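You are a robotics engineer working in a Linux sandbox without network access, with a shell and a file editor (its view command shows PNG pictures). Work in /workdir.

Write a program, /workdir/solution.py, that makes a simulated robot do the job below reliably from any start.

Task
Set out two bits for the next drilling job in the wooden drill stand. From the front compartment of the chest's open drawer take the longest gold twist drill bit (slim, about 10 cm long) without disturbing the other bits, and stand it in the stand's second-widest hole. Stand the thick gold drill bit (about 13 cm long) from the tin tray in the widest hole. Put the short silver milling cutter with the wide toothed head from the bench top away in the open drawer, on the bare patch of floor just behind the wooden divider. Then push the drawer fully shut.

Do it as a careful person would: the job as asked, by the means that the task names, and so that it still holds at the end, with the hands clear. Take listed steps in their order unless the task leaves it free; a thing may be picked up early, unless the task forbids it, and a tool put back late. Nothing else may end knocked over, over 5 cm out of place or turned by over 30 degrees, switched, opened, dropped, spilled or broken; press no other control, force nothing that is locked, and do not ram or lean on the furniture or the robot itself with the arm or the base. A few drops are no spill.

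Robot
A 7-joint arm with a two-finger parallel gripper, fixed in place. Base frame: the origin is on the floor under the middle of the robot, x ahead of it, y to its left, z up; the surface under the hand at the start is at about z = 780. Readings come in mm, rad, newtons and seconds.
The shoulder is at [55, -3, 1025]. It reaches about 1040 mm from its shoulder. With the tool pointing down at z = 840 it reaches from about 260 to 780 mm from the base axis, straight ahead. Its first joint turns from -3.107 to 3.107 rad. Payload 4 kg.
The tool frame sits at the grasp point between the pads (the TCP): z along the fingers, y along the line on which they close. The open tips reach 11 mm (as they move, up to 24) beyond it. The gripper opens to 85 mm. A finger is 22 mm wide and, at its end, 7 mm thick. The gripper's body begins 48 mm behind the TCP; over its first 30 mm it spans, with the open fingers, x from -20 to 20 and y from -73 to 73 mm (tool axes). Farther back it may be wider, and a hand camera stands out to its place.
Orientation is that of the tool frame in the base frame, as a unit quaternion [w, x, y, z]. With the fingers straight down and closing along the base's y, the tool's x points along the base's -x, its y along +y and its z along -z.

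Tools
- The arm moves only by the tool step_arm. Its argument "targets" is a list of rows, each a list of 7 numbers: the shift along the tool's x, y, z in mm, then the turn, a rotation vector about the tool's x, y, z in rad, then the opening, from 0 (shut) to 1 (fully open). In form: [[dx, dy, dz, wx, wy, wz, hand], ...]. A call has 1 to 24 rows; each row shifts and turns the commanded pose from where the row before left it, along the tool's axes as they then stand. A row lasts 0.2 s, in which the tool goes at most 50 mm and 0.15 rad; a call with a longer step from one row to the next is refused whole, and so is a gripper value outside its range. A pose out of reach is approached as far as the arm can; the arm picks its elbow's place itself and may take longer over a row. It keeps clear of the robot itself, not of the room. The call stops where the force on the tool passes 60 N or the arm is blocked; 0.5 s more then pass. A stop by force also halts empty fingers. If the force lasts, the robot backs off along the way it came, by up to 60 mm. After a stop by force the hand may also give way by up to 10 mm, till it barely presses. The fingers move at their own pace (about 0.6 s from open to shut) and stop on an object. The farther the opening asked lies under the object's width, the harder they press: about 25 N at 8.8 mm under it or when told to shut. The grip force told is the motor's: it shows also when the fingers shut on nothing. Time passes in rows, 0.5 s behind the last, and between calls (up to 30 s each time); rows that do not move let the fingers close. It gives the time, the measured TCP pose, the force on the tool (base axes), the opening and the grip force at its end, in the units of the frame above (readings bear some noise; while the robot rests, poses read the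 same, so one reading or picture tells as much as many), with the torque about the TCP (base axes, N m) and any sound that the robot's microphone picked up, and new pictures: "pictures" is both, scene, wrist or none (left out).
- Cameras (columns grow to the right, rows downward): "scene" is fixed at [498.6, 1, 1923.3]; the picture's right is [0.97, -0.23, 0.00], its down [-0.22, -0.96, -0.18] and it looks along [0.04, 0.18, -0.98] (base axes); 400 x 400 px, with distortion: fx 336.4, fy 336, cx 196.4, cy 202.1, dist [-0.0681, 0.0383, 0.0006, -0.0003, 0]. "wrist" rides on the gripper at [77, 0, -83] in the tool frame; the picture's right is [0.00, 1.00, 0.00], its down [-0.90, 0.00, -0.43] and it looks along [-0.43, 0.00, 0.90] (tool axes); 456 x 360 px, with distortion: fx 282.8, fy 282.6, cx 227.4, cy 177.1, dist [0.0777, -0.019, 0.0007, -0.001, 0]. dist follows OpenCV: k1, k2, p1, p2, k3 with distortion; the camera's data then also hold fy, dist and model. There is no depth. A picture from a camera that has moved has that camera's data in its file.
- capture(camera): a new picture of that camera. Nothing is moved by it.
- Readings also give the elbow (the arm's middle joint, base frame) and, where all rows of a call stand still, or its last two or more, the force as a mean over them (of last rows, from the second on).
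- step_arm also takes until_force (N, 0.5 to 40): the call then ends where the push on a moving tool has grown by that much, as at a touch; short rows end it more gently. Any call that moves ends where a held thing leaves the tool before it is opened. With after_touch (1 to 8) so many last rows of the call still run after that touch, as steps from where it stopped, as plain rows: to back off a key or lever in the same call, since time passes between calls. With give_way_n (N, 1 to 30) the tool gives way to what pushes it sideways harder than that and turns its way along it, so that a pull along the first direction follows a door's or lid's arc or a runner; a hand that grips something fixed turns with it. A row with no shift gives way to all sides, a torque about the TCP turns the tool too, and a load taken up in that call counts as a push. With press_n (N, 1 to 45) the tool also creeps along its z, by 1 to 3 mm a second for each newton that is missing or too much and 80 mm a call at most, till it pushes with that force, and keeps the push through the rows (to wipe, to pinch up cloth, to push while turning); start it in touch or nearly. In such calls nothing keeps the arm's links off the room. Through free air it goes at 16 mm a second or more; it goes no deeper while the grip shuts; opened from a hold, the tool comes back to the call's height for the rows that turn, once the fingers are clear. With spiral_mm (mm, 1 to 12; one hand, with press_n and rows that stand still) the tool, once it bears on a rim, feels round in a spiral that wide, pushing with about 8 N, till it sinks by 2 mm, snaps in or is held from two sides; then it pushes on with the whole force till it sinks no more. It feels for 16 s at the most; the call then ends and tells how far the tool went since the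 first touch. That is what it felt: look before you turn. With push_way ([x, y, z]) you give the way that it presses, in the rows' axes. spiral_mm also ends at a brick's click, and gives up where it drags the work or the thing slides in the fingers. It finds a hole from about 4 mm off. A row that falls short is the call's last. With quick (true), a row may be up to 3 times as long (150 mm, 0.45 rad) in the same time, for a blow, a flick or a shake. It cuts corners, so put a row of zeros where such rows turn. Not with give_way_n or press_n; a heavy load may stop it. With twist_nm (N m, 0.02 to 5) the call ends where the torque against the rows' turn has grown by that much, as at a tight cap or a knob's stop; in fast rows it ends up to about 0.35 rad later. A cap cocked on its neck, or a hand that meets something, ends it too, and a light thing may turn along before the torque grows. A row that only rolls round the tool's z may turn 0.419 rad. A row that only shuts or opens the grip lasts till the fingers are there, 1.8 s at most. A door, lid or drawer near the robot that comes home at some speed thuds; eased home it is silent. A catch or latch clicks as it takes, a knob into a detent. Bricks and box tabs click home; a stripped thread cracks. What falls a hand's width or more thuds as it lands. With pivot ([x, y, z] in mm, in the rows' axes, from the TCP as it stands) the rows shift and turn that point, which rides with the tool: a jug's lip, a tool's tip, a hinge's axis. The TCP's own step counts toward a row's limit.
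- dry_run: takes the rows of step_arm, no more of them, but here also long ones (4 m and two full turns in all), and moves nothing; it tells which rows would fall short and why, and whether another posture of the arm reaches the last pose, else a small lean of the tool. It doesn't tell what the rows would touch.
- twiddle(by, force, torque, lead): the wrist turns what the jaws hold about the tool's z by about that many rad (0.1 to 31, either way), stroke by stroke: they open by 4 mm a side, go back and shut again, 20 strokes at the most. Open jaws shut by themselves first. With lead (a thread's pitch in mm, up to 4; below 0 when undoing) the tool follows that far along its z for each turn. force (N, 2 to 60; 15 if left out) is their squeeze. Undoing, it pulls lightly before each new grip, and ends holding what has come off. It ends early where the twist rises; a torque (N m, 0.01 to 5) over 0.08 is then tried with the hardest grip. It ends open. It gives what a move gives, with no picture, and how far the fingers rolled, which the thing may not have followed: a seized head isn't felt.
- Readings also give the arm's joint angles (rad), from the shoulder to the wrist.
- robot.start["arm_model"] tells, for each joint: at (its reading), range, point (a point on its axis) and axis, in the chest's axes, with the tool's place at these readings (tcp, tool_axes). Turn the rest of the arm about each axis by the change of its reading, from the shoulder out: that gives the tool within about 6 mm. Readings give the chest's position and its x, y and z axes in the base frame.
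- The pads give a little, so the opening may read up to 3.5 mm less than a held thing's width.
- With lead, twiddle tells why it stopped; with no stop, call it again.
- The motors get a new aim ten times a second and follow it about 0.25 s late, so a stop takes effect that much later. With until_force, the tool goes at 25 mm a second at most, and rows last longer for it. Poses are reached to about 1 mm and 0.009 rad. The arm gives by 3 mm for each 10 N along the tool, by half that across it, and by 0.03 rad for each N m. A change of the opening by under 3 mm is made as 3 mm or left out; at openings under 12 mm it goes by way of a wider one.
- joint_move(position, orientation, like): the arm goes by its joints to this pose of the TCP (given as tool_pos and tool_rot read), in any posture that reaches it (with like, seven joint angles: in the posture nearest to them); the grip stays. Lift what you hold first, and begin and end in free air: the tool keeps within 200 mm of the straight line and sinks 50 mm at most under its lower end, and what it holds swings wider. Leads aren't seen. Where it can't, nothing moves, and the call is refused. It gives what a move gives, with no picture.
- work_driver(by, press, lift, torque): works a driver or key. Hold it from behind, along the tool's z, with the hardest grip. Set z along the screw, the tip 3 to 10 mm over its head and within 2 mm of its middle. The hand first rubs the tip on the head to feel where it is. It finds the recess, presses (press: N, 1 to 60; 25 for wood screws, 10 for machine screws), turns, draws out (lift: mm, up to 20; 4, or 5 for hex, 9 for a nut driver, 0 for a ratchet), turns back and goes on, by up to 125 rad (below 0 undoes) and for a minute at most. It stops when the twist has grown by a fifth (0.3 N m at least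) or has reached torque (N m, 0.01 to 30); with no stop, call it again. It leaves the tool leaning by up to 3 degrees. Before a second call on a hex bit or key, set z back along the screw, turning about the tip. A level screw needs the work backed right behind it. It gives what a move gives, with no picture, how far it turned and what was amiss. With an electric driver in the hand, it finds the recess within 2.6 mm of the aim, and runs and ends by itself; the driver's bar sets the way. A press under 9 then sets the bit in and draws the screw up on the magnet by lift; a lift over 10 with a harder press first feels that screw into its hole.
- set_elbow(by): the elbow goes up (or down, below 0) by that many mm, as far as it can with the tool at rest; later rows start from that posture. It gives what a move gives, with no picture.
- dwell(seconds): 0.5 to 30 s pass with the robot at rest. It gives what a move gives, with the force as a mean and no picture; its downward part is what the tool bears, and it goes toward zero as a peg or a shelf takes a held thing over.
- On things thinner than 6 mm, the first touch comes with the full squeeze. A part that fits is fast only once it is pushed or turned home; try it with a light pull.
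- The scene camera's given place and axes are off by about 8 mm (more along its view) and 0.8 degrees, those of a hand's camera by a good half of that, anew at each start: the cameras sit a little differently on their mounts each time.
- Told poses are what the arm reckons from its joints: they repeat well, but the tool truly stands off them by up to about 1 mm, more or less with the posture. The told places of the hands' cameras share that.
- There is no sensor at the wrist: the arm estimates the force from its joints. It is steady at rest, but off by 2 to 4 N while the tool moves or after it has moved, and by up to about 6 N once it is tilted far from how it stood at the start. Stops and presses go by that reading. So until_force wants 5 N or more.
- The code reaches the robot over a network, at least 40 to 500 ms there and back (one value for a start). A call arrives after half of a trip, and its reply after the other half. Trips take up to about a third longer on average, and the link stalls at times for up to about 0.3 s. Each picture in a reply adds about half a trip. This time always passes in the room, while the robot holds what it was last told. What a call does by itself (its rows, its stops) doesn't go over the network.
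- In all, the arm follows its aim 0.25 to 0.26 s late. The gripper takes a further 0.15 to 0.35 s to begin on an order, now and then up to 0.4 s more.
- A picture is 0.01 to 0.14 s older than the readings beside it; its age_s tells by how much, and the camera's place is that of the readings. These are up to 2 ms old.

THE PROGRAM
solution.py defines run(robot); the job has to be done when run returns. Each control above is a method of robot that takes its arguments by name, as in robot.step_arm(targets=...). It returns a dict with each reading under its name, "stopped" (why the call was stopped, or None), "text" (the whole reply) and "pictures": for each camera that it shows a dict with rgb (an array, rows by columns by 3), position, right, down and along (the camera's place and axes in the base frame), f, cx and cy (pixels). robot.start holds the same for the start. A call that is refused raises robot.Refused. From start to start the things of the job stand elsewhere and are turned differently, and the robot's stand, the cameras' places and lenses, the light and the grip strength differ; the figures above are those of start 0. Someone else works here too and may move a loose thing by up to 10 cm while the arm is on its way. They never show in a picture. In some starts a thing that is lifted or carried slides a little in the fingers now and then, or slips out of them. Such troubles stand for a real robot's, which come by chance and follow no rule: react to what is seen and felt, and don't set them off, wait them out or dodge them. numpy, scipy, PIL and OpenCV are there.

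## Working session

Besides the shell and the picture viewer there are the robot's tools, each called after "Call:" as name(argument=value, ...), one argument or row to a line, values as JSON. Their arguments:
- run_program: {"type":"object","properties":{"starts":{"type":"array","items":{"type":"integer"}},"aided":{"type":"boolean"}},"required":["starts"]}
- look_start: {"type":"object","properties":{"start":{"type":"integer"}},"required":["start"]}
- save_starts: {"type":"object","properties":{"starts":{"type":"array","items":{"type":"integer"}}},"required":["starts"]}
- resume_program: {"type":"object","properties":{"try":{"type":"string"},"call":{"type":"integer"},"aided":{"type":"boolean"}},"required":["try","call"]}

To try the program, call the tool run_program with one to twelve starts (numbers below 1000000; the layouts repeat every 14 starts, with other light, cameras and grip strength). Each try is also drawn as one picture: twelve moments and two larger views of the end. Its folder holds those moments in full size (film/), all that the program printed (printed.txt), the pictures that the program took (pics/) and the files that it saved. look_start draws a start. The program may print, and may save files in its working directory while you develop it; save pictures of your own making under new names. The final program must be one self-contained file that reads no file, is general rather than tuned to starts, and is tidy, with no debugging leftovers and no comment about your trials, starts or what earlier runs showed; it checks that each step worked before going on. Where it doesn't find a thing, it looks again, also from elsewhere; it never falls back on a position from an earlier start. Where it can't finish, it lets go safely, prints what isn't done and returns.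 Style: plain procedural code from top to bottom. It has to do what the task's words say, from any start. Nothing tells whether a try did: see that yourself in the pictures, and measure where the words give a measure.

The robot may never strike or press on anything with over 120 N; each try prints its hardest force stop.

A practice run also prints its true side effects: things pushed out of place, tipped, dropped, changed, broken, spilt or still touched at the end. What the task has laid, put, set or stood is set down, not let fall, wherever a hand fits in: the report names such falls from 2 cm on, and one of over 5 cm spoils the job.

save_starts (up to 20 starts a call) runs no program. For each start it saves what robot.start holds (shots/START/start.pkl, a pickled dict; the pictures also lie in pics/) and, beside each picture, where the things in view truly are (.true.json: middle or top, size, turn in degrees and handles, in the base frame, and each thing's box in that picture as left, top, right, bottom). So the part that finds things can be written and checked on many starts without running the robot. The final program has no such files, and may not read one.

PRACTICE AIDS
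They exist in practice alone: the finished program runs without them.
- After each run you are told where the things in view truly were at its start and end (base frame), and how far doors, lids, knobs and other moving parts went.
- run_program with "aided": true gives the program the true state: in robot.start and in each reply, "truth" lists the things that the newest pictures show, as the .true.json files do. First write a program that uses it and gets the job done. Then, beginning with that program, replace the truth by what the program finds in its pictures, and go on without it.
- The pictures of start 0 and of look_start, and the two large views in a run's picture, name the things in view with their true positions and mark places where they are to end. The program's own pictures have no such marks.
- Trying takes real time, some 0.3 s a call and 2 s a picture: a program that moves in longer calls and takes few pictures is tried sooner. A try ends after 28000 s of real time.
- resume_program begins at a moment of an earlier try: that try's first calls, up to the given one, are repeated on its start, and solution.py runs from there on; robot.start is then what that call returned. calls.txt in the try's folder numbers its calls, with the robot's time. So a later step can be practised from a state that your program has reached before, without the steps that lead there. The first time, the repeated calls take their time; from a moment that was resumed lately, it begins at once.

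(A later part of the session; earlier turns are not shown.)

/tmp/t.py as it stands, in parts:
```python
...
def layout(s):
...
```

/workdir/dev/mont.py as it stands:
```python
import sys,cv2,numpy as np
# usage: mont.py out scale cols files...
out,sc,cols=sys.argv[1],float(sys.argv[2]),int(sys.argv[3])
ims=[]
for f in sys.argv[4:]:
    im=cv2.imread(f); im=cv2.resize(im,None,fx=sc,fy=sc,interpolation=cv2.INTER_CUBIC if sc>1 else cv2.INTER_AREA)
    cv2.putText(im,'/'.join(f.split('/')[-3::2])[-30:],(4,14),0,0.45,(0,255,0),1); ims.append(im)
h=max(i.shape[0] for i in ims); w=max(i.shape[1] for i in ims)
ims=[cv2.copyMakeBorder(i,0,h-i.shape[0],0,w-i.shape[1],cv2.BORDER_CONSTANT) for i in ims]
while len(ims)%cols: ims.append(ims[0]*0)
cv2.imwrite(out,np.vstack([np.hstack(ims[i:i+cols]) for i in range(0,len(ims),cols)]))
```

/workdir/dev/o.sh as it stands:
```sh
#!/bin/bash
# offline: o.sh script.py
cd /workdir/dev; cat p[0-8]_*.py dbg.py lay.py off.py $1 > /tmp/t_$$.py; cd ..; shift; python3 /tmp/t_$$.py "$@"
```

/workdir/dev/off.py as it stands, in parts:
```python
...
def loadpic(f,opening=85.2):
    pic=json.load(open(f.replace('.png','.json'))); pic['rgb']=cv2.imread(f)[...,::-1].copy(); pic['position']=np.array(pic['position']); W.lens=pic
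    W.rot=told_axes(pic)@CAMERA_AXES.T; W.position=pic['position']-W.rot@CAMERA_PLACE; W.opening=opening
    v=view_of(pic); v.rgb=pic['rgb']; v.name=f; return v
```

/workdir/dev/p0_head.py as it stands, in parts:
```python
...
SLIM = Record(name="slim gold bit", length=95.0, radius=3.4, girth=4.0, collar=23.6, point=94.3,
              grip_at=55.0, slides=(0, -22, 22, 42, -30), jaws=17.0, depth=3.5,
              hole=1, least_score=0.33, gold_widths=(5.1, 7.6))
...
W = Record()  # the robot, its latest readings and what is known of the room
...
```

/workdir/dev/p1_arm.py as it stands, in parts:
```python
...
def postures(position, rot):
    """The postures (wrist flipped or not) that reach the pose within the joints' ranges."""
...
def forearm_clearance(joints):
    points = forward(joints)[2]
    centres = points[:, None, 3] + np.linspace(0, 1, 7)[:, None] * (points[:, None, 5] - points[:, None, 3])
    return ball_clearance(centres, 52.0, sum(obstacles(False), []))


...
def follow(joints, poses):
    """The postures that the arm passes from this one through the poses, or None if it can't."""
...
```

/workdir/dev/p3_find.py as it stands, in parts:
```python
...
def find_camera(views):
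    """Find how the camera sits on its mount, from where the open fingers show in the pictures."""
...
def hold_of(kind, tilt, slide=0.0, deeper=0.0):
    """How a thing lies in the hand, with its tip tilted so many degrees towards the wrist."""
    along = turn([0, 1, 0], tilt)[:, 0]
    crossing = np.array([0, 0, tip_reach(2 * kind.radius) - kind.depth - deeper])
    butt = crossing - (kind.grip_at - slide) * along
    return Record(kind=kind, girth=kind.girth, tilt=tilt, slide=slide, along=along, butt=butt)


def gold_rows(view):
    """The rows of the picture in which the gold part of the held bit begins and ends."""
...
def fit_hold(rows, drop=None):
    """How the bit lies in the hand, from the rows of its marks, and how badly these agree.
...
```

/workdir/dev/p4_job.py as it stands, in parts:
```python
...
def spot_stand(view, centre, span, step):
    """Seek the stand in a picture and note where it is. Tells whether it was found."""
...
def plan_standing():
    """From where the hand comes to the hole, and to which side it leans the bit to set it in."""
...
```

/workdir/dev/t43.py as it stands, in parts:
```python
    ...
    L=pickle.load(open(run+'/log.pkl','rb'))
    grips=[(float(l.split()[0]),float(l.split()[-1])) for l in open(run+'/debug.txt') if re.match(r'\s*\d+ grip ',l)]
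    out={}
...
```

View /workdir/dev/tmp.png

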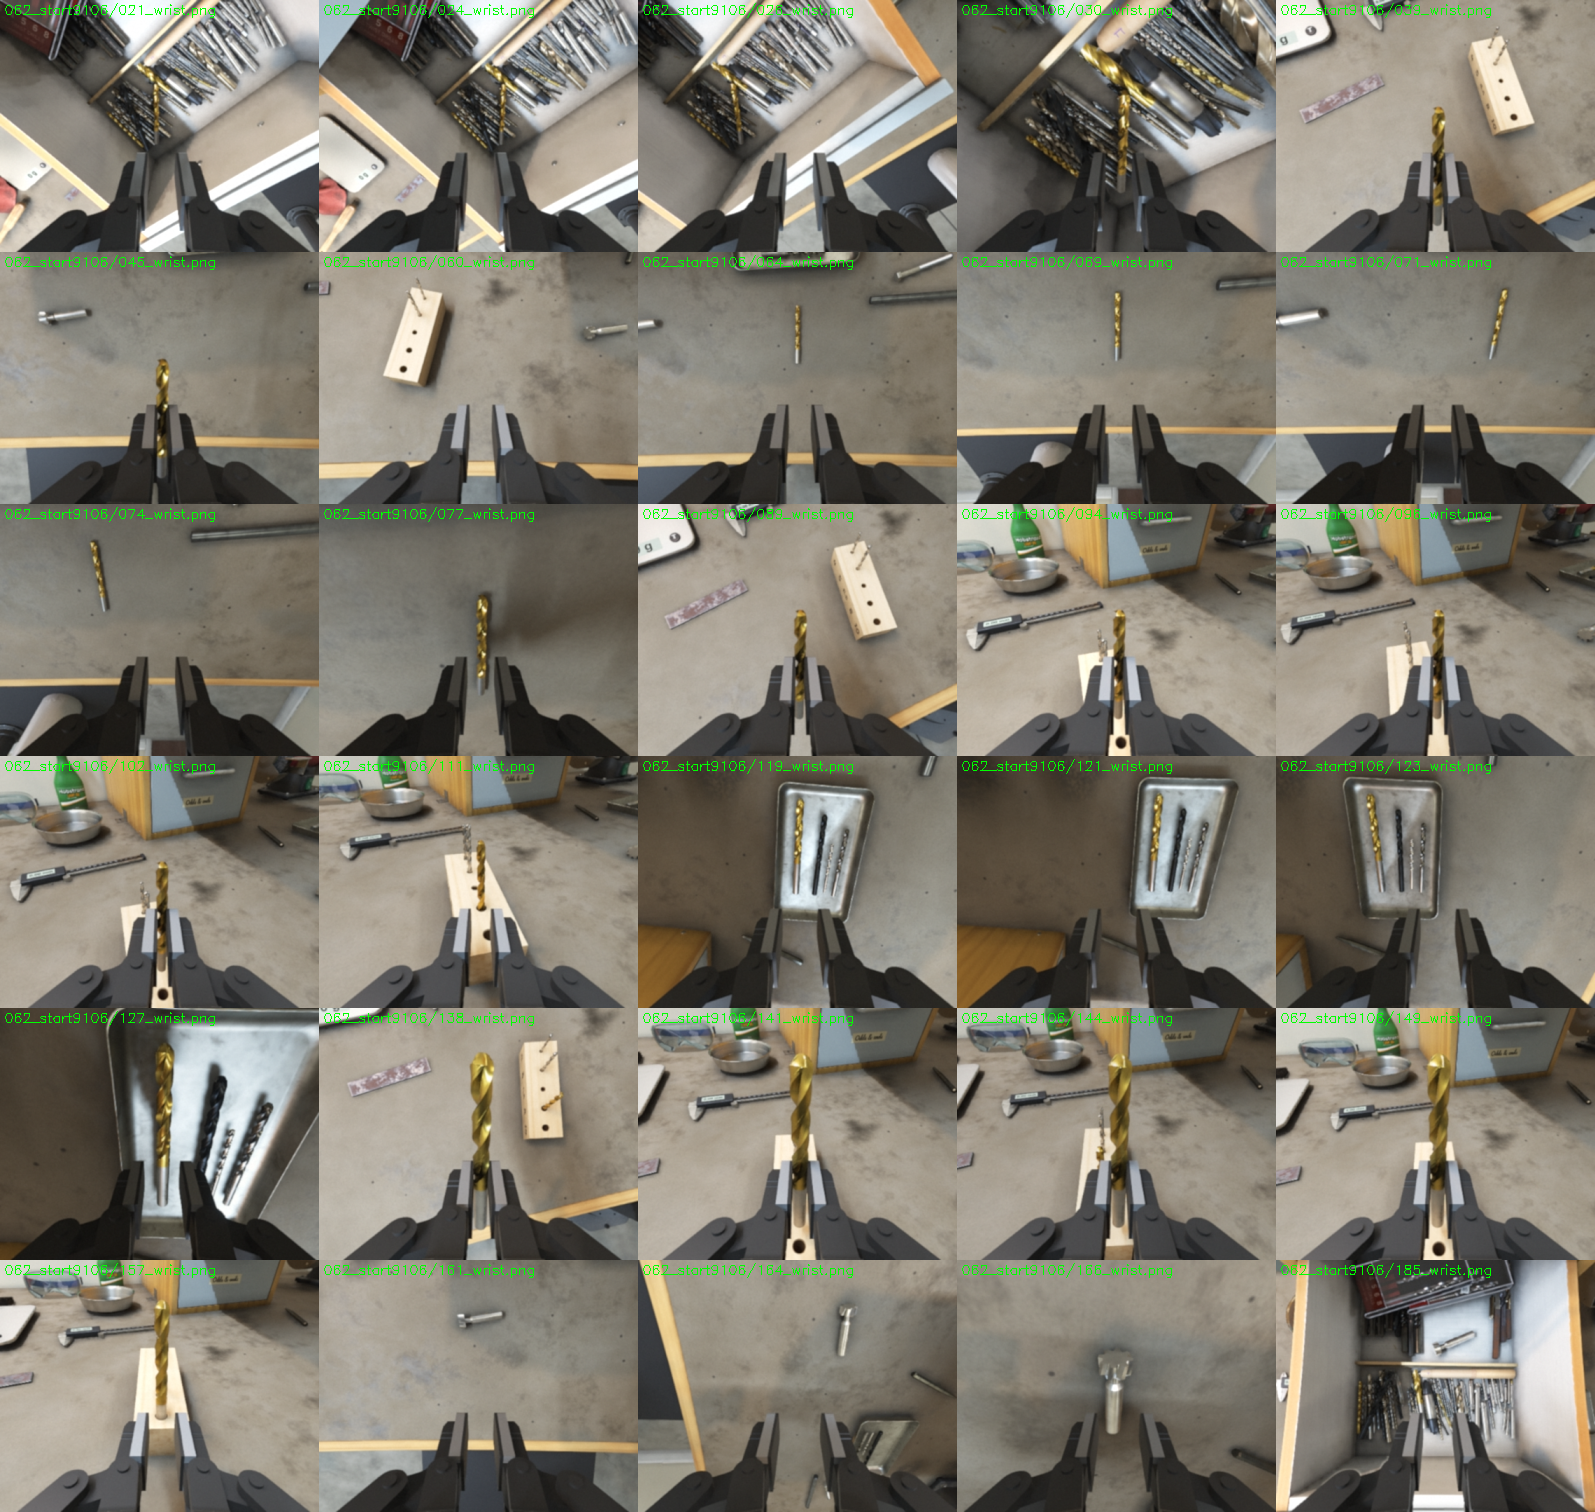

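View /workdir/runs/062_start9106/film.png

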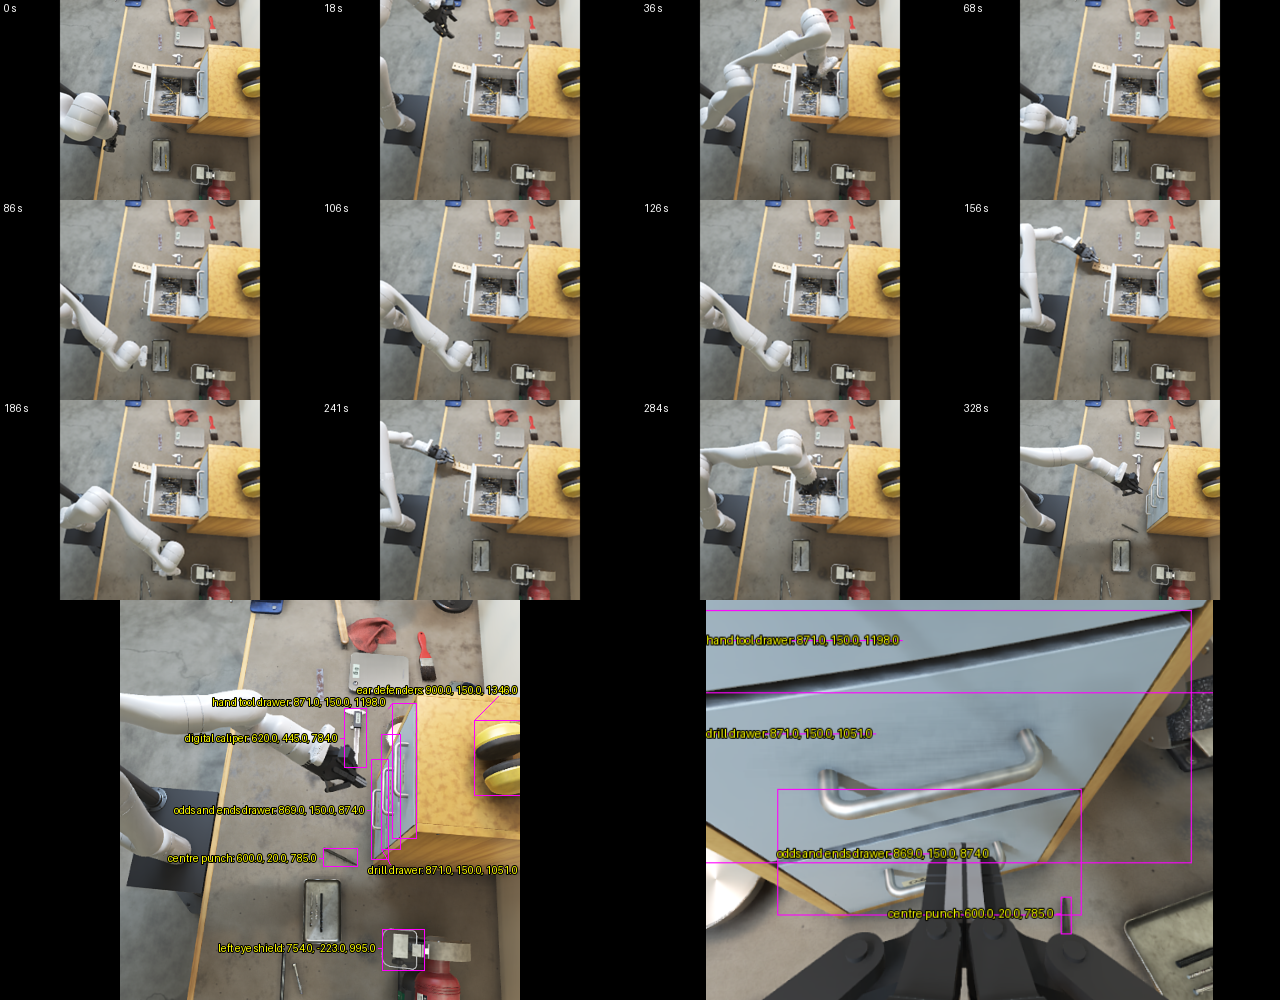

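```bash
cd /workdir; sed -n 1,252p dev/p1_arm.py; sed -n 335,363p dev/p1_arm.py
```

```text
# ---------------------------------------------------------------- the arm and its clearance

def arm_model(start):
    model, chest = start["arm_model"], np.array(start["chest position"])
    axes = np.array(start["chest axes"]).T
    return Record(at=np.array(model["at"]), range=np.array(model["range"]),
                  points=np.array(model["point"]) @ axes.T + chest, axes=unit(np.array(model["axis"]) @ axes.T),
                  tcp=axes @ model["tcp"] + chest,
                  tool=Rotation.from_matrix(axes @ np.array(model["tool_axes"]).T).as_matrix())


def forward(joints):
    """TCP, tool axes, joint points and joint axes for a stack of postures."""
    joints = np.atleast_2d(joints)
    count = len(joints)
    own = Rotation.from_rotvec(((joints - W.arm.at)[..., None] * W.arm.axes).reshape(-1, 3))
    own = own.as_matrix().reshape(count, 7, 3, 3)
    rot, shift = np.tile(np.eye(3), (count, 1, 1)), np.zeros((count, 3))
    points, axes = np.zeros((count, 7, 3)), np.zeros((count, 7, 3))
    for i in range(7):
        points[:, i] = rot @ W.arm.points[i] + shift
        axes[:, i] = rot @ W.arm.axes[i]
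        rot = rot @ own[:, i]
        shift = points[:, i] - rot @ W.arm.points[i]
    return rot @ W.arm.tcp + shift, rot @ W.arm.tool, points, axes


def solve_posture(position, rot, seed):
    """The elbow-up posture near the seed that reaches the pose, or None."""
    joints, used = np.array(seed, float), [0, 1, 3, 4, 5, 6]
    joints[0] -= joints[2]
    joints[2] = 0.0
    for _ in range(30):
        tcp, tool, points, axes = (part[0] for part in forward(joints))
        error = np.r_[(position - tcp) / 300, rotation_vector(rot @ tool.T)]
        if np.abs(error).max() < 1e-3:
            return joints if joints[3] > 0 else None
        jacobian = np.vstack([np.cross(axes, tcp - points).T / 300, axes.T])[:, used]
        step = jacobian.T @ np.linalg.solve(jacobian @ jacobian.T + 1e-4 * np.eye(6), error)
        joints[used] += step * min(1.0, 0.6 / np.abs(step).max())
    return None


def posture_now():
    """The arm's posture as it would be with the elbow right up."""
    joints = solve_posture(W.position, W.rot, W.joints)
    return W.joints if joints is None else joints


def joint_margin(joints):
    return min((joints - W.arm.range[:, 0]).min(), (W.arm.range[:, 1] - joints).min())


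def postures(position, rot):
    """The postures (wrist flipped or not) that reach the pose within the joints' ranges."""
    wrist = position - 309.0 * rot[:, 2] - W.arm.points[0]
    joints = solve_posture(position, rot, [np.arctan2(wrist[1], wrist[0]), 0.4, 0, 1.4, 0.1, 1.0, 0])
    if joints is None:
        return []
    flipped = joints + [0, 0, 0, 0, np.pi, -2 * joints[5], np.pi]
    wrapped = [(q + np.pi) % (2 * np.pi) - np.pi for q in (joints, flipped)]
    return [q for q in wrapped if joint_margin(q) > 0.06 and (q[5] > 0 or abs(q[4]) < 2)]


def hand_balls(opening):
    """Balls (x, y, z, radius) in the tool frame that cover the hand, save for its fingertips."""
    half = opening / 2
    balls = [(0, 0, z, r) for z, r in ((-88, 40), (-120, 39), (-155, 39), (-190, 39), (-225, 39), (-265, 45), (-309, 55))]
    balls += [(84, 0, -100, 20), (60, 0, -120, 15), (66, 0, -152, 15)]
    for s in (-1, 1):
        balls += [(66, 33 * s, -152, 15), (-52, 10 * s, -96, 9), (-52, 10 * s, -119, 9)]
        for x in (-7, 7):
            balls += [(x, s * (53 + half / 4), -72, 11), (x, s * (36 + half / 2), -50, 12), (x, s * (17 + half), -27, 12)]
    return np.array(balls, float)


def tip_balls(opening, held):
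    """Balls that cover the fingertips and what they hold."""
    half, reach = opening / 2, tip_reach(opening)
    balls = [(x * wide, s * (half + out), reach - back, r) for x in (-1, 1) for s in (-1, 1)
             for wide, out, back, r in ((7, 3, 4, 4), (4, 6, 16, 7.5), (4, 6, 28, 7.5))]
    if held is not None:
        balls += [(*(held.butt + s * held.along), held.girth) for s in np.linspace(0, held.kind.length, 12)]
    return np.array(balls, float)


def chest_boxes(hollow):
    """The chest as boxes (frame, low corner, high corner); hollow leaves the drawer's inside free."""
    if W.drawer is None:
        return []
    wide, gap = PANEL_HALF_WIDTH, W.drawer.out
    parts = [((gap, -150, 6), (gap + 400, 150, 270)), ((gap, -150, -400), (gap + 400, 150, -PANEL_HEIGHT)),
             ((gap - 33, -65, 88), (gap, 65, 100)),  # the handle of the drawer above
             ((-33, -65, -59), (0, 65, -47))]  # the drawer's own handle
    if hollow:
        parts += [((0, -wide, -PANEL_HEIGHT), (INNER_FRONT, wide, RIM)),
                  ((0, -wide, -PANEL_HEIGHT), (gap + 400, -INNER_HALF_WIDTH, RIM)),
                  ((0, INNER_HALF_WIDTH, -PANEL_HEIGHT), (gap + 400, wide, RIM))]
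    else:
        parts += [((0, -wide, -PANEL_HEIGHT), (gap + 400, wide, 0))]
    return [(W.drawer, low, high) for low, high in parts]


def obstacles(working):
    """What no part of the hand may touch, and the surfaces that its fingertips may touch at work."""
    walls, floors = chest_boxes(hollow=working), [(BASE, (-2000, -2000, 0), (2000, 2000, BENCH + 12))]
    if W.drawer is not None:
        walls.append((W.drawer, (W.drawer.out, -2000, -400), (2000, 2000, -120)))  # things at the back of the bench
        floors.append((W.drawer, (0, -PANEL_HALF_WIDTH, -PANEL_HEIGHT), (600, PANEL_HALF_WIDTH, FLOOR + 25)))
    if W.stand is not None:
        corner = np.array([STAND_LENGTH / 2, STAND_WIDTH / 2, 0])
        walls.append((W.stand, -corner - STAND_HEIGHT * UP, corner))
        walls += [(W.stand, hole_place(hole) - (4, 4, 0), hole_place(hole) + (4, 4, height))
                  for hole, height in W.standing.items()]
    return walls, floors


def ball_clearance(centres, radii, boxes):
    gaps = np.full(centres.shape[:-1], np.inf)
    for frame, low, high in boxes:
        local = to_local(frame, centres)
        outside = np.maximum(np.array(low) - local, local - np.array(high))
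        distance = np.linalg.norm(np.maximum(outside, 0), axis=-1) + np.minimum(outside.max(-1), 0)
        gaps = np.minimum(gaps, distance - radii)
    return gaps.min()


def hand_clearance(tcp, tool, opening, held, working):
    """Least distance of the hand from the room, over a stack of poses."""
    walls, floors = obstacles(working)
    parts = ((hand_balls(opening), walls + floors), (tip_balls(opening, held), walls if working else walls + floors))
    return min(ball_clearance(tcp[:, None] + np.einsum("nij,kj->nki", tool, balls[:, :3]), balls[:, 3], boxes)
               for balls, boxes in parts)


def forearm_clearance(joints):
    points = forward(joints)[2]
    centres = points[:, None, 3] + np.linspace(0, 1, 7)[:, None] * (points[:, None, 5] - points[:, None, 3])
    return ball_clearance(centres, 52.0, sum(obstacles(False), []))


def clearance(joints):
    """Least distance of the arm, with the hand as it is, from the room, over a stack of postures."""
    tcp, tool, _, _ = forward(joints)
    return min(hand_clearance(tcp, tool, W.opening, W.held, False), forearm_clearance(joints))


def between(poses):
    """The poses and some on the straight ways between them, as stacks of positions and axes."""
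    tcp, tool = [poses[0][0]], [poses[0][1]]
    for (here, axes), (position, rot) in zip(poses, poses[1:]):
        shares = np.arange(1, 4)[:, None] / 3
        tcp += list(here + shares * (position - here))
        tool += list(axes @ Rotation.from_rotvec(shares * rotation_vector(axes.T @ rot)).as_matrix())
    return np.array(tcp), np.array(tool)


def follow(joints, poses):
    """The postures that the arm passes from this one through the poses, or None if it can't."""
    path = [joints]
    for position, rot in poses:
        joints = solve_posture(position, rot, joints)
        if joints is None or joint_margin(joints) < 0.04:
            return None
        if joints[5] * path[0][5] < 0.04 or np.abs(joints - path[-1]).max() > 1:
            return None
        path.append(joints)


def choose(plans, opening):
    """The plan that leaves hand and arm the most room for its cost, with the posture that it begins in.

    A plan has poses, of which the first lies in free air, what is held in them, and a cost.
    """
    for plan in plans:
        tcp, tool = between(plan.poses)
        plan.room = min(hand_clearance(tcp, tool, opening, plan.held, True),
                        hand_clearance(tcp[:1], tool[:1], opening, plan.held, False) - 12, 20)
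        plan.merit = 7 * np.sqrt(max(plan.room, 0)) - plan.cost
    best, best_score = None, -np.inf
    for plan in sorted((plan for plan in plans if plan.room > 0), key=lambda plan: -plan.merit):
        if plan.merit <= best_score:
            break
        for joints in postures(*plan.poses[0]):
            path = follow(joints, plan.poses)
            if path is None or forearm_clearance(path) < 15:
                continue
            cramped = max(0.25 - min(map(joint_margin, path)), 0) + max(0.4 - np.abs(path[:, 5]).min(), 0)
            score = plan.merit - 40 * cramped - 5 * (joints[5] < 0) - 3 * (abs(joints[4]) > 2)
            if score > best_score and route(posture_now(), joints):
                best, best_score, plan.joints = plan, score, joints
    if best is None:
        raise NoRoom("the arm has no room there")
    return best


def leg_length(start, goal):
    return np.linalg.norm((goal - start) * [2, 2, 1, 2, 1, 1, 0.3]) + 0.3


def edge_risk(x):
    """The more, the nearer to the bench's edge the hand takes its load."""
    return 0.0 if W.held is None else max(BENCH_EDGE + 110 - x, 0) / 40


def leg_risk(start, goal, wanted):
    path = np.linspace(start, goal, int(np.abs(goal - start).max() / 0.05) + 2)
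    return np.inf if clearance(path) < wanted else edge_risk(forward(path)[0][:, 0].min())


def route(start, goal):
    """Postures that lead clear of the room from start to goal, raised ones if need be; none if there is no way.

    The wrist is bent over to its other side only in the plane of the arm, where it does so smoothly.
    """
    wanted = min(25.0, clearance(np.array([start, goal])) - 3)
    flips = start[5] * goal[5] < 0
    if not flips and leg_risk(start, goal, wanted) == 0:
        return [goal]
    stops = [start, goal]
    if min(start[5], goal[5]) < 0:
        stops += [np.array([azimuth, 0.15, 0, 2.0, 0, wrist, 0])
                  for azimuth in (0.85, 1.1, 1.4, -0.7) for wrist in (0.45, -0.45)]
    ends = [q if q[5] > 0 else np.array([np.clip(q[0], -0.7, 1.1), 0, 0, 0, 0, 0, 0]) for q in (start, goal)]
    for middle in np.linspace(*ends, 3):
        for shoulder, elbow, wrist in ((-0.3, 1.55, 1.4), (-0.25, 1.9, 1.2), (0.1, 1.9, 0.8), (0.1, 1.2, 1.4), (0.4, 1.4, 1.1)):
            stops += [np.array([middle[0], shoulder, 0, elbow, bend, wrist, middle[6]]) for bend in {0.0, middle[4]}]
    stops += [end + (swing, -rise, 0, fold, 0, 0, 0) for end in (start, goal) for swing in (-0.3, 0, 0.3)
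              for rise, fold in ((0.1, 0.1), (0.35, 0), (0.35, 0.35), (0.7, 0.45))]
    stops = stops[:2] + [q for q in stops[2:] if joint_margin(q) > 0.06 and clearance(q) >= wanted]
    queue, done = [(0.0, [0], True)], set()
    while queue:
        cost, way, checked = heapq.heappop(queue)
        if way[-1] in done or cost == np.inf:
            continue
        if not checked:
            heapq.heappush(queue, (cost + leg_risk(stops[way[-2]], stops[way[-1]], wanted), way, True))
            continue
        if way[-1] == 1:
            return [stops[i] for i in way[1:]]
        done.add(way[-1])
        a = stops[way[-1]]
        for i, b in enumerate(stops):
            if i not in done and (a[5] * b[5] > 0 or np.allclose(np.delete(a, 5), np.delete(b, 5))):
                heapq.heappush(queue, (cost + leg_length(a, b), way + [i], False))
    return []


# ---------------------------------------------------------------- moving



def way_to(goal):
    """Poses through free air to a posture: the tool follows the way that an even turn of the joints gives it."""
    here, poses = posture_now(), []
    for stop in route(here, goal):
        tcp, tool, _, _ = forward(np.linspace(here, stop, 30))
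        length = np.linalg.norm(np.diff(tcp, axis=0), axis=1).max() / 38
        angle = Rotation.from_matrix(tool[:-1].transpose(0, 2, 1) @ tool[1:]).magnitude().max() / 0.125
        tcp, tool, _, _ = forward(np.linspace(here, stop, int(29 * max(length, angle)) + 2)[1:])
        poses += zip(tcp, tool)
        here = stop
    if not poses:
        raise NoRoom("the arm finds no way there")
    return poses


def travel(goal):
    """Go to a posture. The arm picks its own joints on the way; where these run out, plan anew."""
    for tries_left in (2, 1, 0):
        try:
            glide_through(way_to(goal))
            break
        except NoRoom:
            DEBUG('REPLAN', W.joints, goal)
            if not tries_left:
                raise
    if abs(W.joints[2]) > 0.2 and abs(W.joints[1]) > 0.2:
        note(W.robot.set_elbow(by=100))
```

```bash
cd /workdir; grep -H "standing" runs/0[3-5]*/debug.txt | awk -F'[_/]' '{print}' | sed 's/runs\///; s/\/debug.txt//' | awk '{split($1,a,"start"); n=a[2]+0; print n%14, $0}' | sort -n | awk '$1==6||$7<6' | cut -c1-140 | head -70
```

```text
0 034_start0:   62 standing -15 15.0 5 [ 1.49  0.79  0.    1.67  1.24  1.44 -2.46]
1 034_start1:  165 standing -20 15.0 4 [ 1.5   1.04  0.    0.93  1.11  1.66 -2.05]
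1 034_start1:  190 standing -20 15.0 4 [ 1.5   1.04  0.    0.93  1.11  1.66 -2.05]
1 034_start1:  282 standing -20 15.0 4 [ 1.52  1.11  0.    0.93  1.21  1.71 -2.11]
1 035_start1:  265 standing -20 15.0 4 [ 1.53  1.17  0.    0.93  1.31  1.77 -2.14]
1 035_start1:  284 standing -20 15.0 4 [ 1.53  1.17  0.    0.92  1.31  1.77 -2.14]
1 035_start1:  379 standing -20 15.0 4 [ 1.53  1.14  0.    0.93  1.26  1.75 -2.13]
1 036_start211:  147 standing -20 15.0 4 [ 1.52  1.14  0.    0.92  1.25  1.73 -2.11]
1 059_start8415:  156 standing -20 15.0 4 [ 1.52  1.13  0.    0.94  1.26  1.74 -2.13]
3 033_start3:   66 standing -20 15.0 4 [ 1.55  1.01  0.    1.32  1.22  1.68 -2.38]
5 040_start5:  123 standing -15 15.0 4 [ 1.59  1.06  0.    1.25  1.3   1.7  -2.34]
6 030_start104:   68 standing -25 15.0 17 [ 1.55  0.93  0.    1.45  1.12  1.7  -2.45]
6 030_start104:  147 standing -10 15.0 14 [ 1.66  0.82  0.    1.72  1.25  1.57 -2.56]
6 032_start202:   74 standing -25 15.0 12 [ 1.55  0.92  0.    1.44  1.11  1.69 -2.44]
6 033_start6:   62 standing -30 15.0 6 [ 1.52  0.93  0.    1.34  1.03  1.71 -2.38]
6 033_start6:  147 standing -15 15.0 17 [ 1.65  0.89  0.    1.61  1.22  1.68 -2.54]
6 033_start6:  201 standing -15 15.0 11 [ 1.65  0.94  0.    1.59  1.25  1.72 -2.56]
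6 036_start216:   67 standing -25 15.0 14 [ 1.56  0.91  0.    1.44  1.11  1.69 -2.43]
6 036_start216:  150 standing -15 15.0 14 [ 1.64  0.82  0.    1.61  1.16  1.59 -2.48]
6 047_start7034:   61 standing -25 15.0 10 [ 1.56  0.96  0.    1.44  1.15  1.74 -2.47]
6 047_start7034:   86 standing -25 15.0 10 [ 1.56  0.96  0.    1.43  1.15  1.74 -2.47]
6 047_start7034:  183 standing -25 15.0 10 [ 1.56  0.95  0.    1.44  1.13  1.72 -2.46]
6 047_start7034:  268 standing -10 15.0 13 [ 1.67  0.83  0.    1.71  1.24  1.57 -2.57]
6 047_start7034:  295 standing -10 15.0 13 [ 1.67  0.83  0.    1.71  1.24  1.57 -2.56]
6 047_start7034:  393 standing -10 15.0 13 [ 1.67  0.83  0.    1.71  1.25  1.57 -2.57]
6 047_start7034:  420 standing -10 15.0 13 [ 1.67  0.83  0.    1.71  1.24  1.57 -2.57]
6 047_start7034:  518 standing -10 15.0 13 [ 1.67  0.83  0.    1.71  1.24  1.56 -2.56]
6 047_start7034:  545 standing -10 15.0 13 [ 1.67  0.83  0.    1.71  1.24  1.56 -2.56]
6 047_start7034:  649 standing -10 15.0 12 [ 1.67  0.83  0.    1.71  1.24  1.56 -2.56]
6 047_start7034:  676 standing -10 15.0 13 [ 1.67  0.83  0.    1.71  1.24  1.56 -2.56]
6 047_start7034:  777 standing -10 15.0 13 [ 1.67  0.82  0.    1.71  1.24  1.56 -2.56]
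6 047_start7034:  805 standing -10 15.0 13 [ 1.67  0.82  0.    1.71  1.24  1.56 -2.56]
6 047_start7034:  905 standing -10 15.0 13 [ 1.67  0.83  0.    1.71  1.24  1.57 -2.56]
6 047_start7034:  931 standing -10 15.0 13 [ 1.67  0.82  0.    1.71  1.24  1.56 -2.56]
6 047_start7034: 1029 standing -10 15.0 13 [ 1.67  0.83  0.    1.71  1.24  1.56 -2.56]
6 047_start7034: 1056 standing -10 15.0 13 [ 1.67  0.83  0.    1.71  1.24  1.56 -2.56]
6 047_start7034: 1162 standing -10 15.0 13 [ 1.67  0.83  0.    1.71  1.24  1.57 -2.57]
6 047_start7034: 1188 standing -10 15.0 13 [ 1.67  0.83  0.    1.71  1.24  1.57 -2.56]
6 047_start7034: 1290 standing -10 15.0 13 [ 1.67  0.82  0.    1.71  1.24  1.56 -2.56]
6 047_start7034: 1316 standing -10 15.0 13 [ 1.67  0.82  0.    1.71  1.24  1.56 -2.55]
6 048_start7020:   66 standing -25 15.0 11 [ 1.56  0.95  0.    1.45  1.14  1.72 -2.47]
6 048_start7020:  151 standing -10 15.0 13 [ 1.67  0.82  0.    1.73  1.25  1.56 -2.57]
6 048_start7034:   62 standing -25 15.0 10 [ 1.56  0.96  0.    1.44  1.14  1.73 -2.46]
6 048_start7034:  142 standing -10 15.0 12 [ 1.67  0.83  0.    1.71  1.24  1.57 -2.57]
6 048_start7034:  165 standing -10 15.0 12 [ 1.67  0.83  0.    1.71  1.24  1.57 -2.57]
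7 034_start7:  188 standing -10 -15.0 5 [ 1.56  0.54  0.    2.06 -1.91 -1.33  0.55]
7 034_start7:  264 standing -10 -15.0 5 [ 1.57  0.56  0.    2.07 -1.9  -1.35  0.52]
9 035_start9:  140 standing -15 -15.0 5 [ 1.54  1.08  0.    1.19  1.34  1.67 -2.29]
10 030_start108:  164 standing -10 -15.0 5 [ 1.56  0.68  0.    2.22 -1.78 -1.44  0.25]
10 033_start10:  224 standing -15 -15.0 4 [ 1.5   0.54  0.    2.11 -1.92 -1.32  0.49]
12 034_start12:   74 standing -30 -15.0 2 [ 1.36  0.96  0.    1.16  1.07  1.61 -2.2 ]
12 041_start12:  455 standing -30 15.0 1 [ 1.29  0.9   0.    1.01  0.85  1.53 -1.98]
```

Call:
save_starts(
  starts=[9106],
)

```text
shots/9106: start.pkl, pics/000_scene.true.json, pics/000_wrist.true.json
```

```bash
cd /workdir; ls shots | tr '\n' ' '; cat dev/lay.py; ls runs/062_start9106/pics/*_wrist.png | xargs -n1 basename | tr '\n' ' '
```

```text
0 1 10 11 12 13 2 3 4 5 6 7 7000 7001 7002 7003 7004 7005 7006 7007 7008 7009 7010 7011 7012 7013 7014 7015 7016 7017 7018 7019 7020 7021 7022 7023 7024 7025 7026 7027 7028 7029 7030 7031 7032 7033 7034 7035 7036 7037 7038 7039 7040 7041 7042 7043 7044 7045 7046 7047 7048 7049 7050 7051 7052 7053 7054 7055 7056 7057 7058 7059 7060 7061 7062 7063 7064 7065 7066 7067 7068 7069 7070 7071 7072 7073 7074 7075 7076 7077 7078 7079 8 9 9106 import json,glob
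class RR: Refused=Exception
def layout(s):
    r=RR(); r.start=pickle.load(open(f'/workdir/shots/{s}/start.pkl','rb')); begin(r); T={}
    for f in glob.glob(f'/workdir/runs/004_start{s}/log.pkl'):
        for l in pickle.load(open(f,'rb'))[:3]: T.update({t['name']:t for t in l[2]['truth']})
    for c in('wrist','scene'):
        tr=json.load(open(f'/workdir/shots/{s}/pics/000_{c}.true.json')); tr=tr if isinstance(tr,list) else tr.get('things',tr)
        T.update({t['name']:t for t in tr})
    W.drawer=Record(origin=np.array(T['drill drawer']['centre'])+[-164,0,88.],axes=np.eye(3),out=232.)
    for n,d in(('10 mm hole of the drill stand',60),('8 mm hole of the drill stand',30)):
        if n in T: R=turn(UP,T[n]['yaw']); W.stand=Record(origin=np.array(T[n]['top'])-d*R[:,0]+30*UP,axes=R)
    return T
000_wrist.png 005_wrist.png 008_wrist.png 012_wrist.png 015_wrist.png 017_wrist.png 021_wrist.png 024_wrist.png 026_wrist.png 030_wrist.png 039_wrist.png 045_wrist.png 060_wrist.png 064_wrist.png 069_wrist.png 071_wrist.png 074_wrist.png 077_wrist.png 089_wrist.png 094_wrist.png 096_wrist.png 102_wrist.png 111_wrist.png 119_wrist.png 121_wrist.png 123_wrist.png 127_wrist.png 138_wrist.png 141_wrist.png 144_wrist.png 149_wrist.png 157_wrist.png 161_wrist.png 164_wrist.png 166_wrist.png 185_wrist.png 
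```

```bash
cd /workdir; cat > dev/t56.py <<'EOF'
T=layout(9106); P='/workdir/runs/062_start9106/pics/%03d_wrist.png'
print(W.stand.origin,W.drawer.origin, W.arm.points[0])
dr=W.drawer; W.drawer=None
views=[loadpic(P%i) for i in (5,8,12)]; find_camera(views); print(W.mount); W.drawer=dr
W.gripped_tilt=11.; W.held=hold_of(SLIM,11.)
for i in (39,89):
    W.held=hold_of(SLIM,11.); v=loadpic(P%i,6.8); h,_=fit_hold(gold_rows(v)); print(h.tilt,h.slide); 
    if i==39: H=h
spot_stand(v,W.stand.origin,130,1.5); W.joints=postures(v.origin,v.axes)[0]
for tilt in (2,6,10,14,18,22,26):
  for sl in (-8,-4,0,4,8):
    W.held=hold_of(SLIM,tilt,sl)
    try: p=plan_standing(); print(tilt,sl,p.heading,p.lean,round(p.room),p.joints,'forearm',round(forearm_clearance(follow(p.joints,p.poses))))
    except NoRoom: print(tilt,sl,'none')
EOF
dev/o.sh t56.py
```

```text
[389.45 412.28 820.  ] [ 475.  150. 1139.] [ 60.     0.09 896.5 ]
[-0.18 -1.41  4.5   0.06 -0.04 -0.07]
    0 hold [293.5 152.5] [3.72 1.52 0.04] [-0.11  0.09  0.06 -1.75] 11.0
3.7206628931651196 1.520432162842183
    0 hold [281.5 151.5] [11.56  5.12 -0.05] [ 0.14 -0.09 -0.08  0.28] 11.0
11.278452098382381 5.122381635862172
    0 stand 0.56 [388.41 411.4  820.  ] 168.9 0.97
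2 -8 -20 15.0 4 [ 1.59  0.98  0.    1.55  1.25  1.75 -2.56] forearm 21
2 -4 -20 15.0 0 [ 1.59  0.98  0.    1.55  1.25  1.75 -2.57] forearm 17
2 0 none
2 4 none
2 8 none
6 -8 -20 15.0 13 [ 1.59  0.93  0.    1.55  1.21  1.71 -2.53] forearm 44
6 -4 -20 15.0 9 [ 1.59  0.94  0.    1.55  1.21  1.7  -2.53] forearm 40
6 0 -20 15.0 5 [ 1.59  0.95  0.    1.55  1.21  1.7  -2.54] forearm 36
6 4 -20 15.0 1 [ 1.59  0.95  0.    1.55  1.21  1.7  -2.55] forearm 32
6 8 none
10 -8 -25 15.0 20 [ 1.56  0.93  0.    1.45  1.14  1.73 -2.45] forearm 66
10 -4 -25 15.0 17 [ 1.56  0.94  0.    1.45  1.14  1.73 -2.46] forearm 62
10 0 -25 15.0 13 [ 1.56  0.94  0.    1.45  1.14  1.72 -2.46] forearm 58
10 4 -25 15.0 9 [ 1.56  0.95  0.    1.45  1.13  1.72 -2.47] forearm 54
10 8 -25 15.0 5 [ 1.56  0.96  0.    1.45  1.13  1.72 -2.48] forearm 50
14 -8 -30 15.0 20 [ 1.53  0.93  0.    1.34  1.06  1.76 -2.38] forearm 89
14 -4 -30 15.0 18 [ 1.53  0.94  0.    1.34  1.06  1.76 -2.39] forearm 85
14 0 -30 15.0 14 [ 1.53  0.94  0.    1.34  1.06  1.75 -2.4 ] forearm 81
14 4 -30 15.0 10 [ 1.53  0.95  0.    1.34  1.06  1.75 -2.4 ] forearm 77
14 8 -30 15.0 6 [ 1.53  0.96  0.    1.34  1.06  1.75 -2.41] forearm 73
18 -8 -30 15.0 20 [ 1.52  0.89  0.    1.34  1.03  1.72 -2.35] forearm 111
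18 -4 -30 15.0 18 [ 1.52  0.9   0.    1.35  1.03  1.72 -2.36] forearm 107
18 0 -30 15.0 14 [ 1.52  0.9   0.    1.35  1.02  1.71 -2.37] forearm 103
18 4 -30 15.0 10 [ 1.52  0.91  0.    1.35  1.02  1.71 -2.38] forearm 99
18 8 -30 15.0 6 [ 1.52  0.92  0.    1.35  1.02  1.71 -2.38] forearm 95
22 -8 -30 15.0 20 [ 1.51  0.85  0.    1.35  0.99  1.69 -2.32] forearm 133
22 -4 -20 15.0 19 [ 1.55  0.77  0.    1.55  1.07  1.53 -2.38] forearm 129
22 0 -20 15.0 15 [ 1.55  0.77  0.    1.56  1.07  1.53 -2.38] forearm 125
22 4 -20 15.0 11 [ 1.55  0.78  0.    1.56  1.07  1.52 -2.39] forearm 121
22 8 -20 15.0 7 [ 1.55  0.79  0.    1.56  1.08  1.52 -2.4 ] forearm 117
26 -8 -30 15.0 20 [ 1.5   0.82  0.    1.35  0.95  1.65 -2.29] forearm 154
26 -4 -5 15.0 19 [ 1.56  0.6   0.    1.83  1.21  1.28 -2.39] forearm 150
26 0 -5 15.0 15 [ 1.56  0.61  0.    1.83  1.21  1.28 -2.4 ] forearm 146
26 4 -30 15.0 11 [ 1.5   0.83  0.    1.36  0.95  1.63 -2.31] forearm 142
26 8 -30 15.0 7 [ 1.5   0.84  0.    1.36  0.95  1.63 -2.32] forearm 138
```

```bash
cd /workdir; python3 dev/mont.py dev/tmp.png 0.85 4 $(for r in runs/062_start*; do ls $r/pics/*_wrist.png | tail -1; done)
```

```text
(no output)
```

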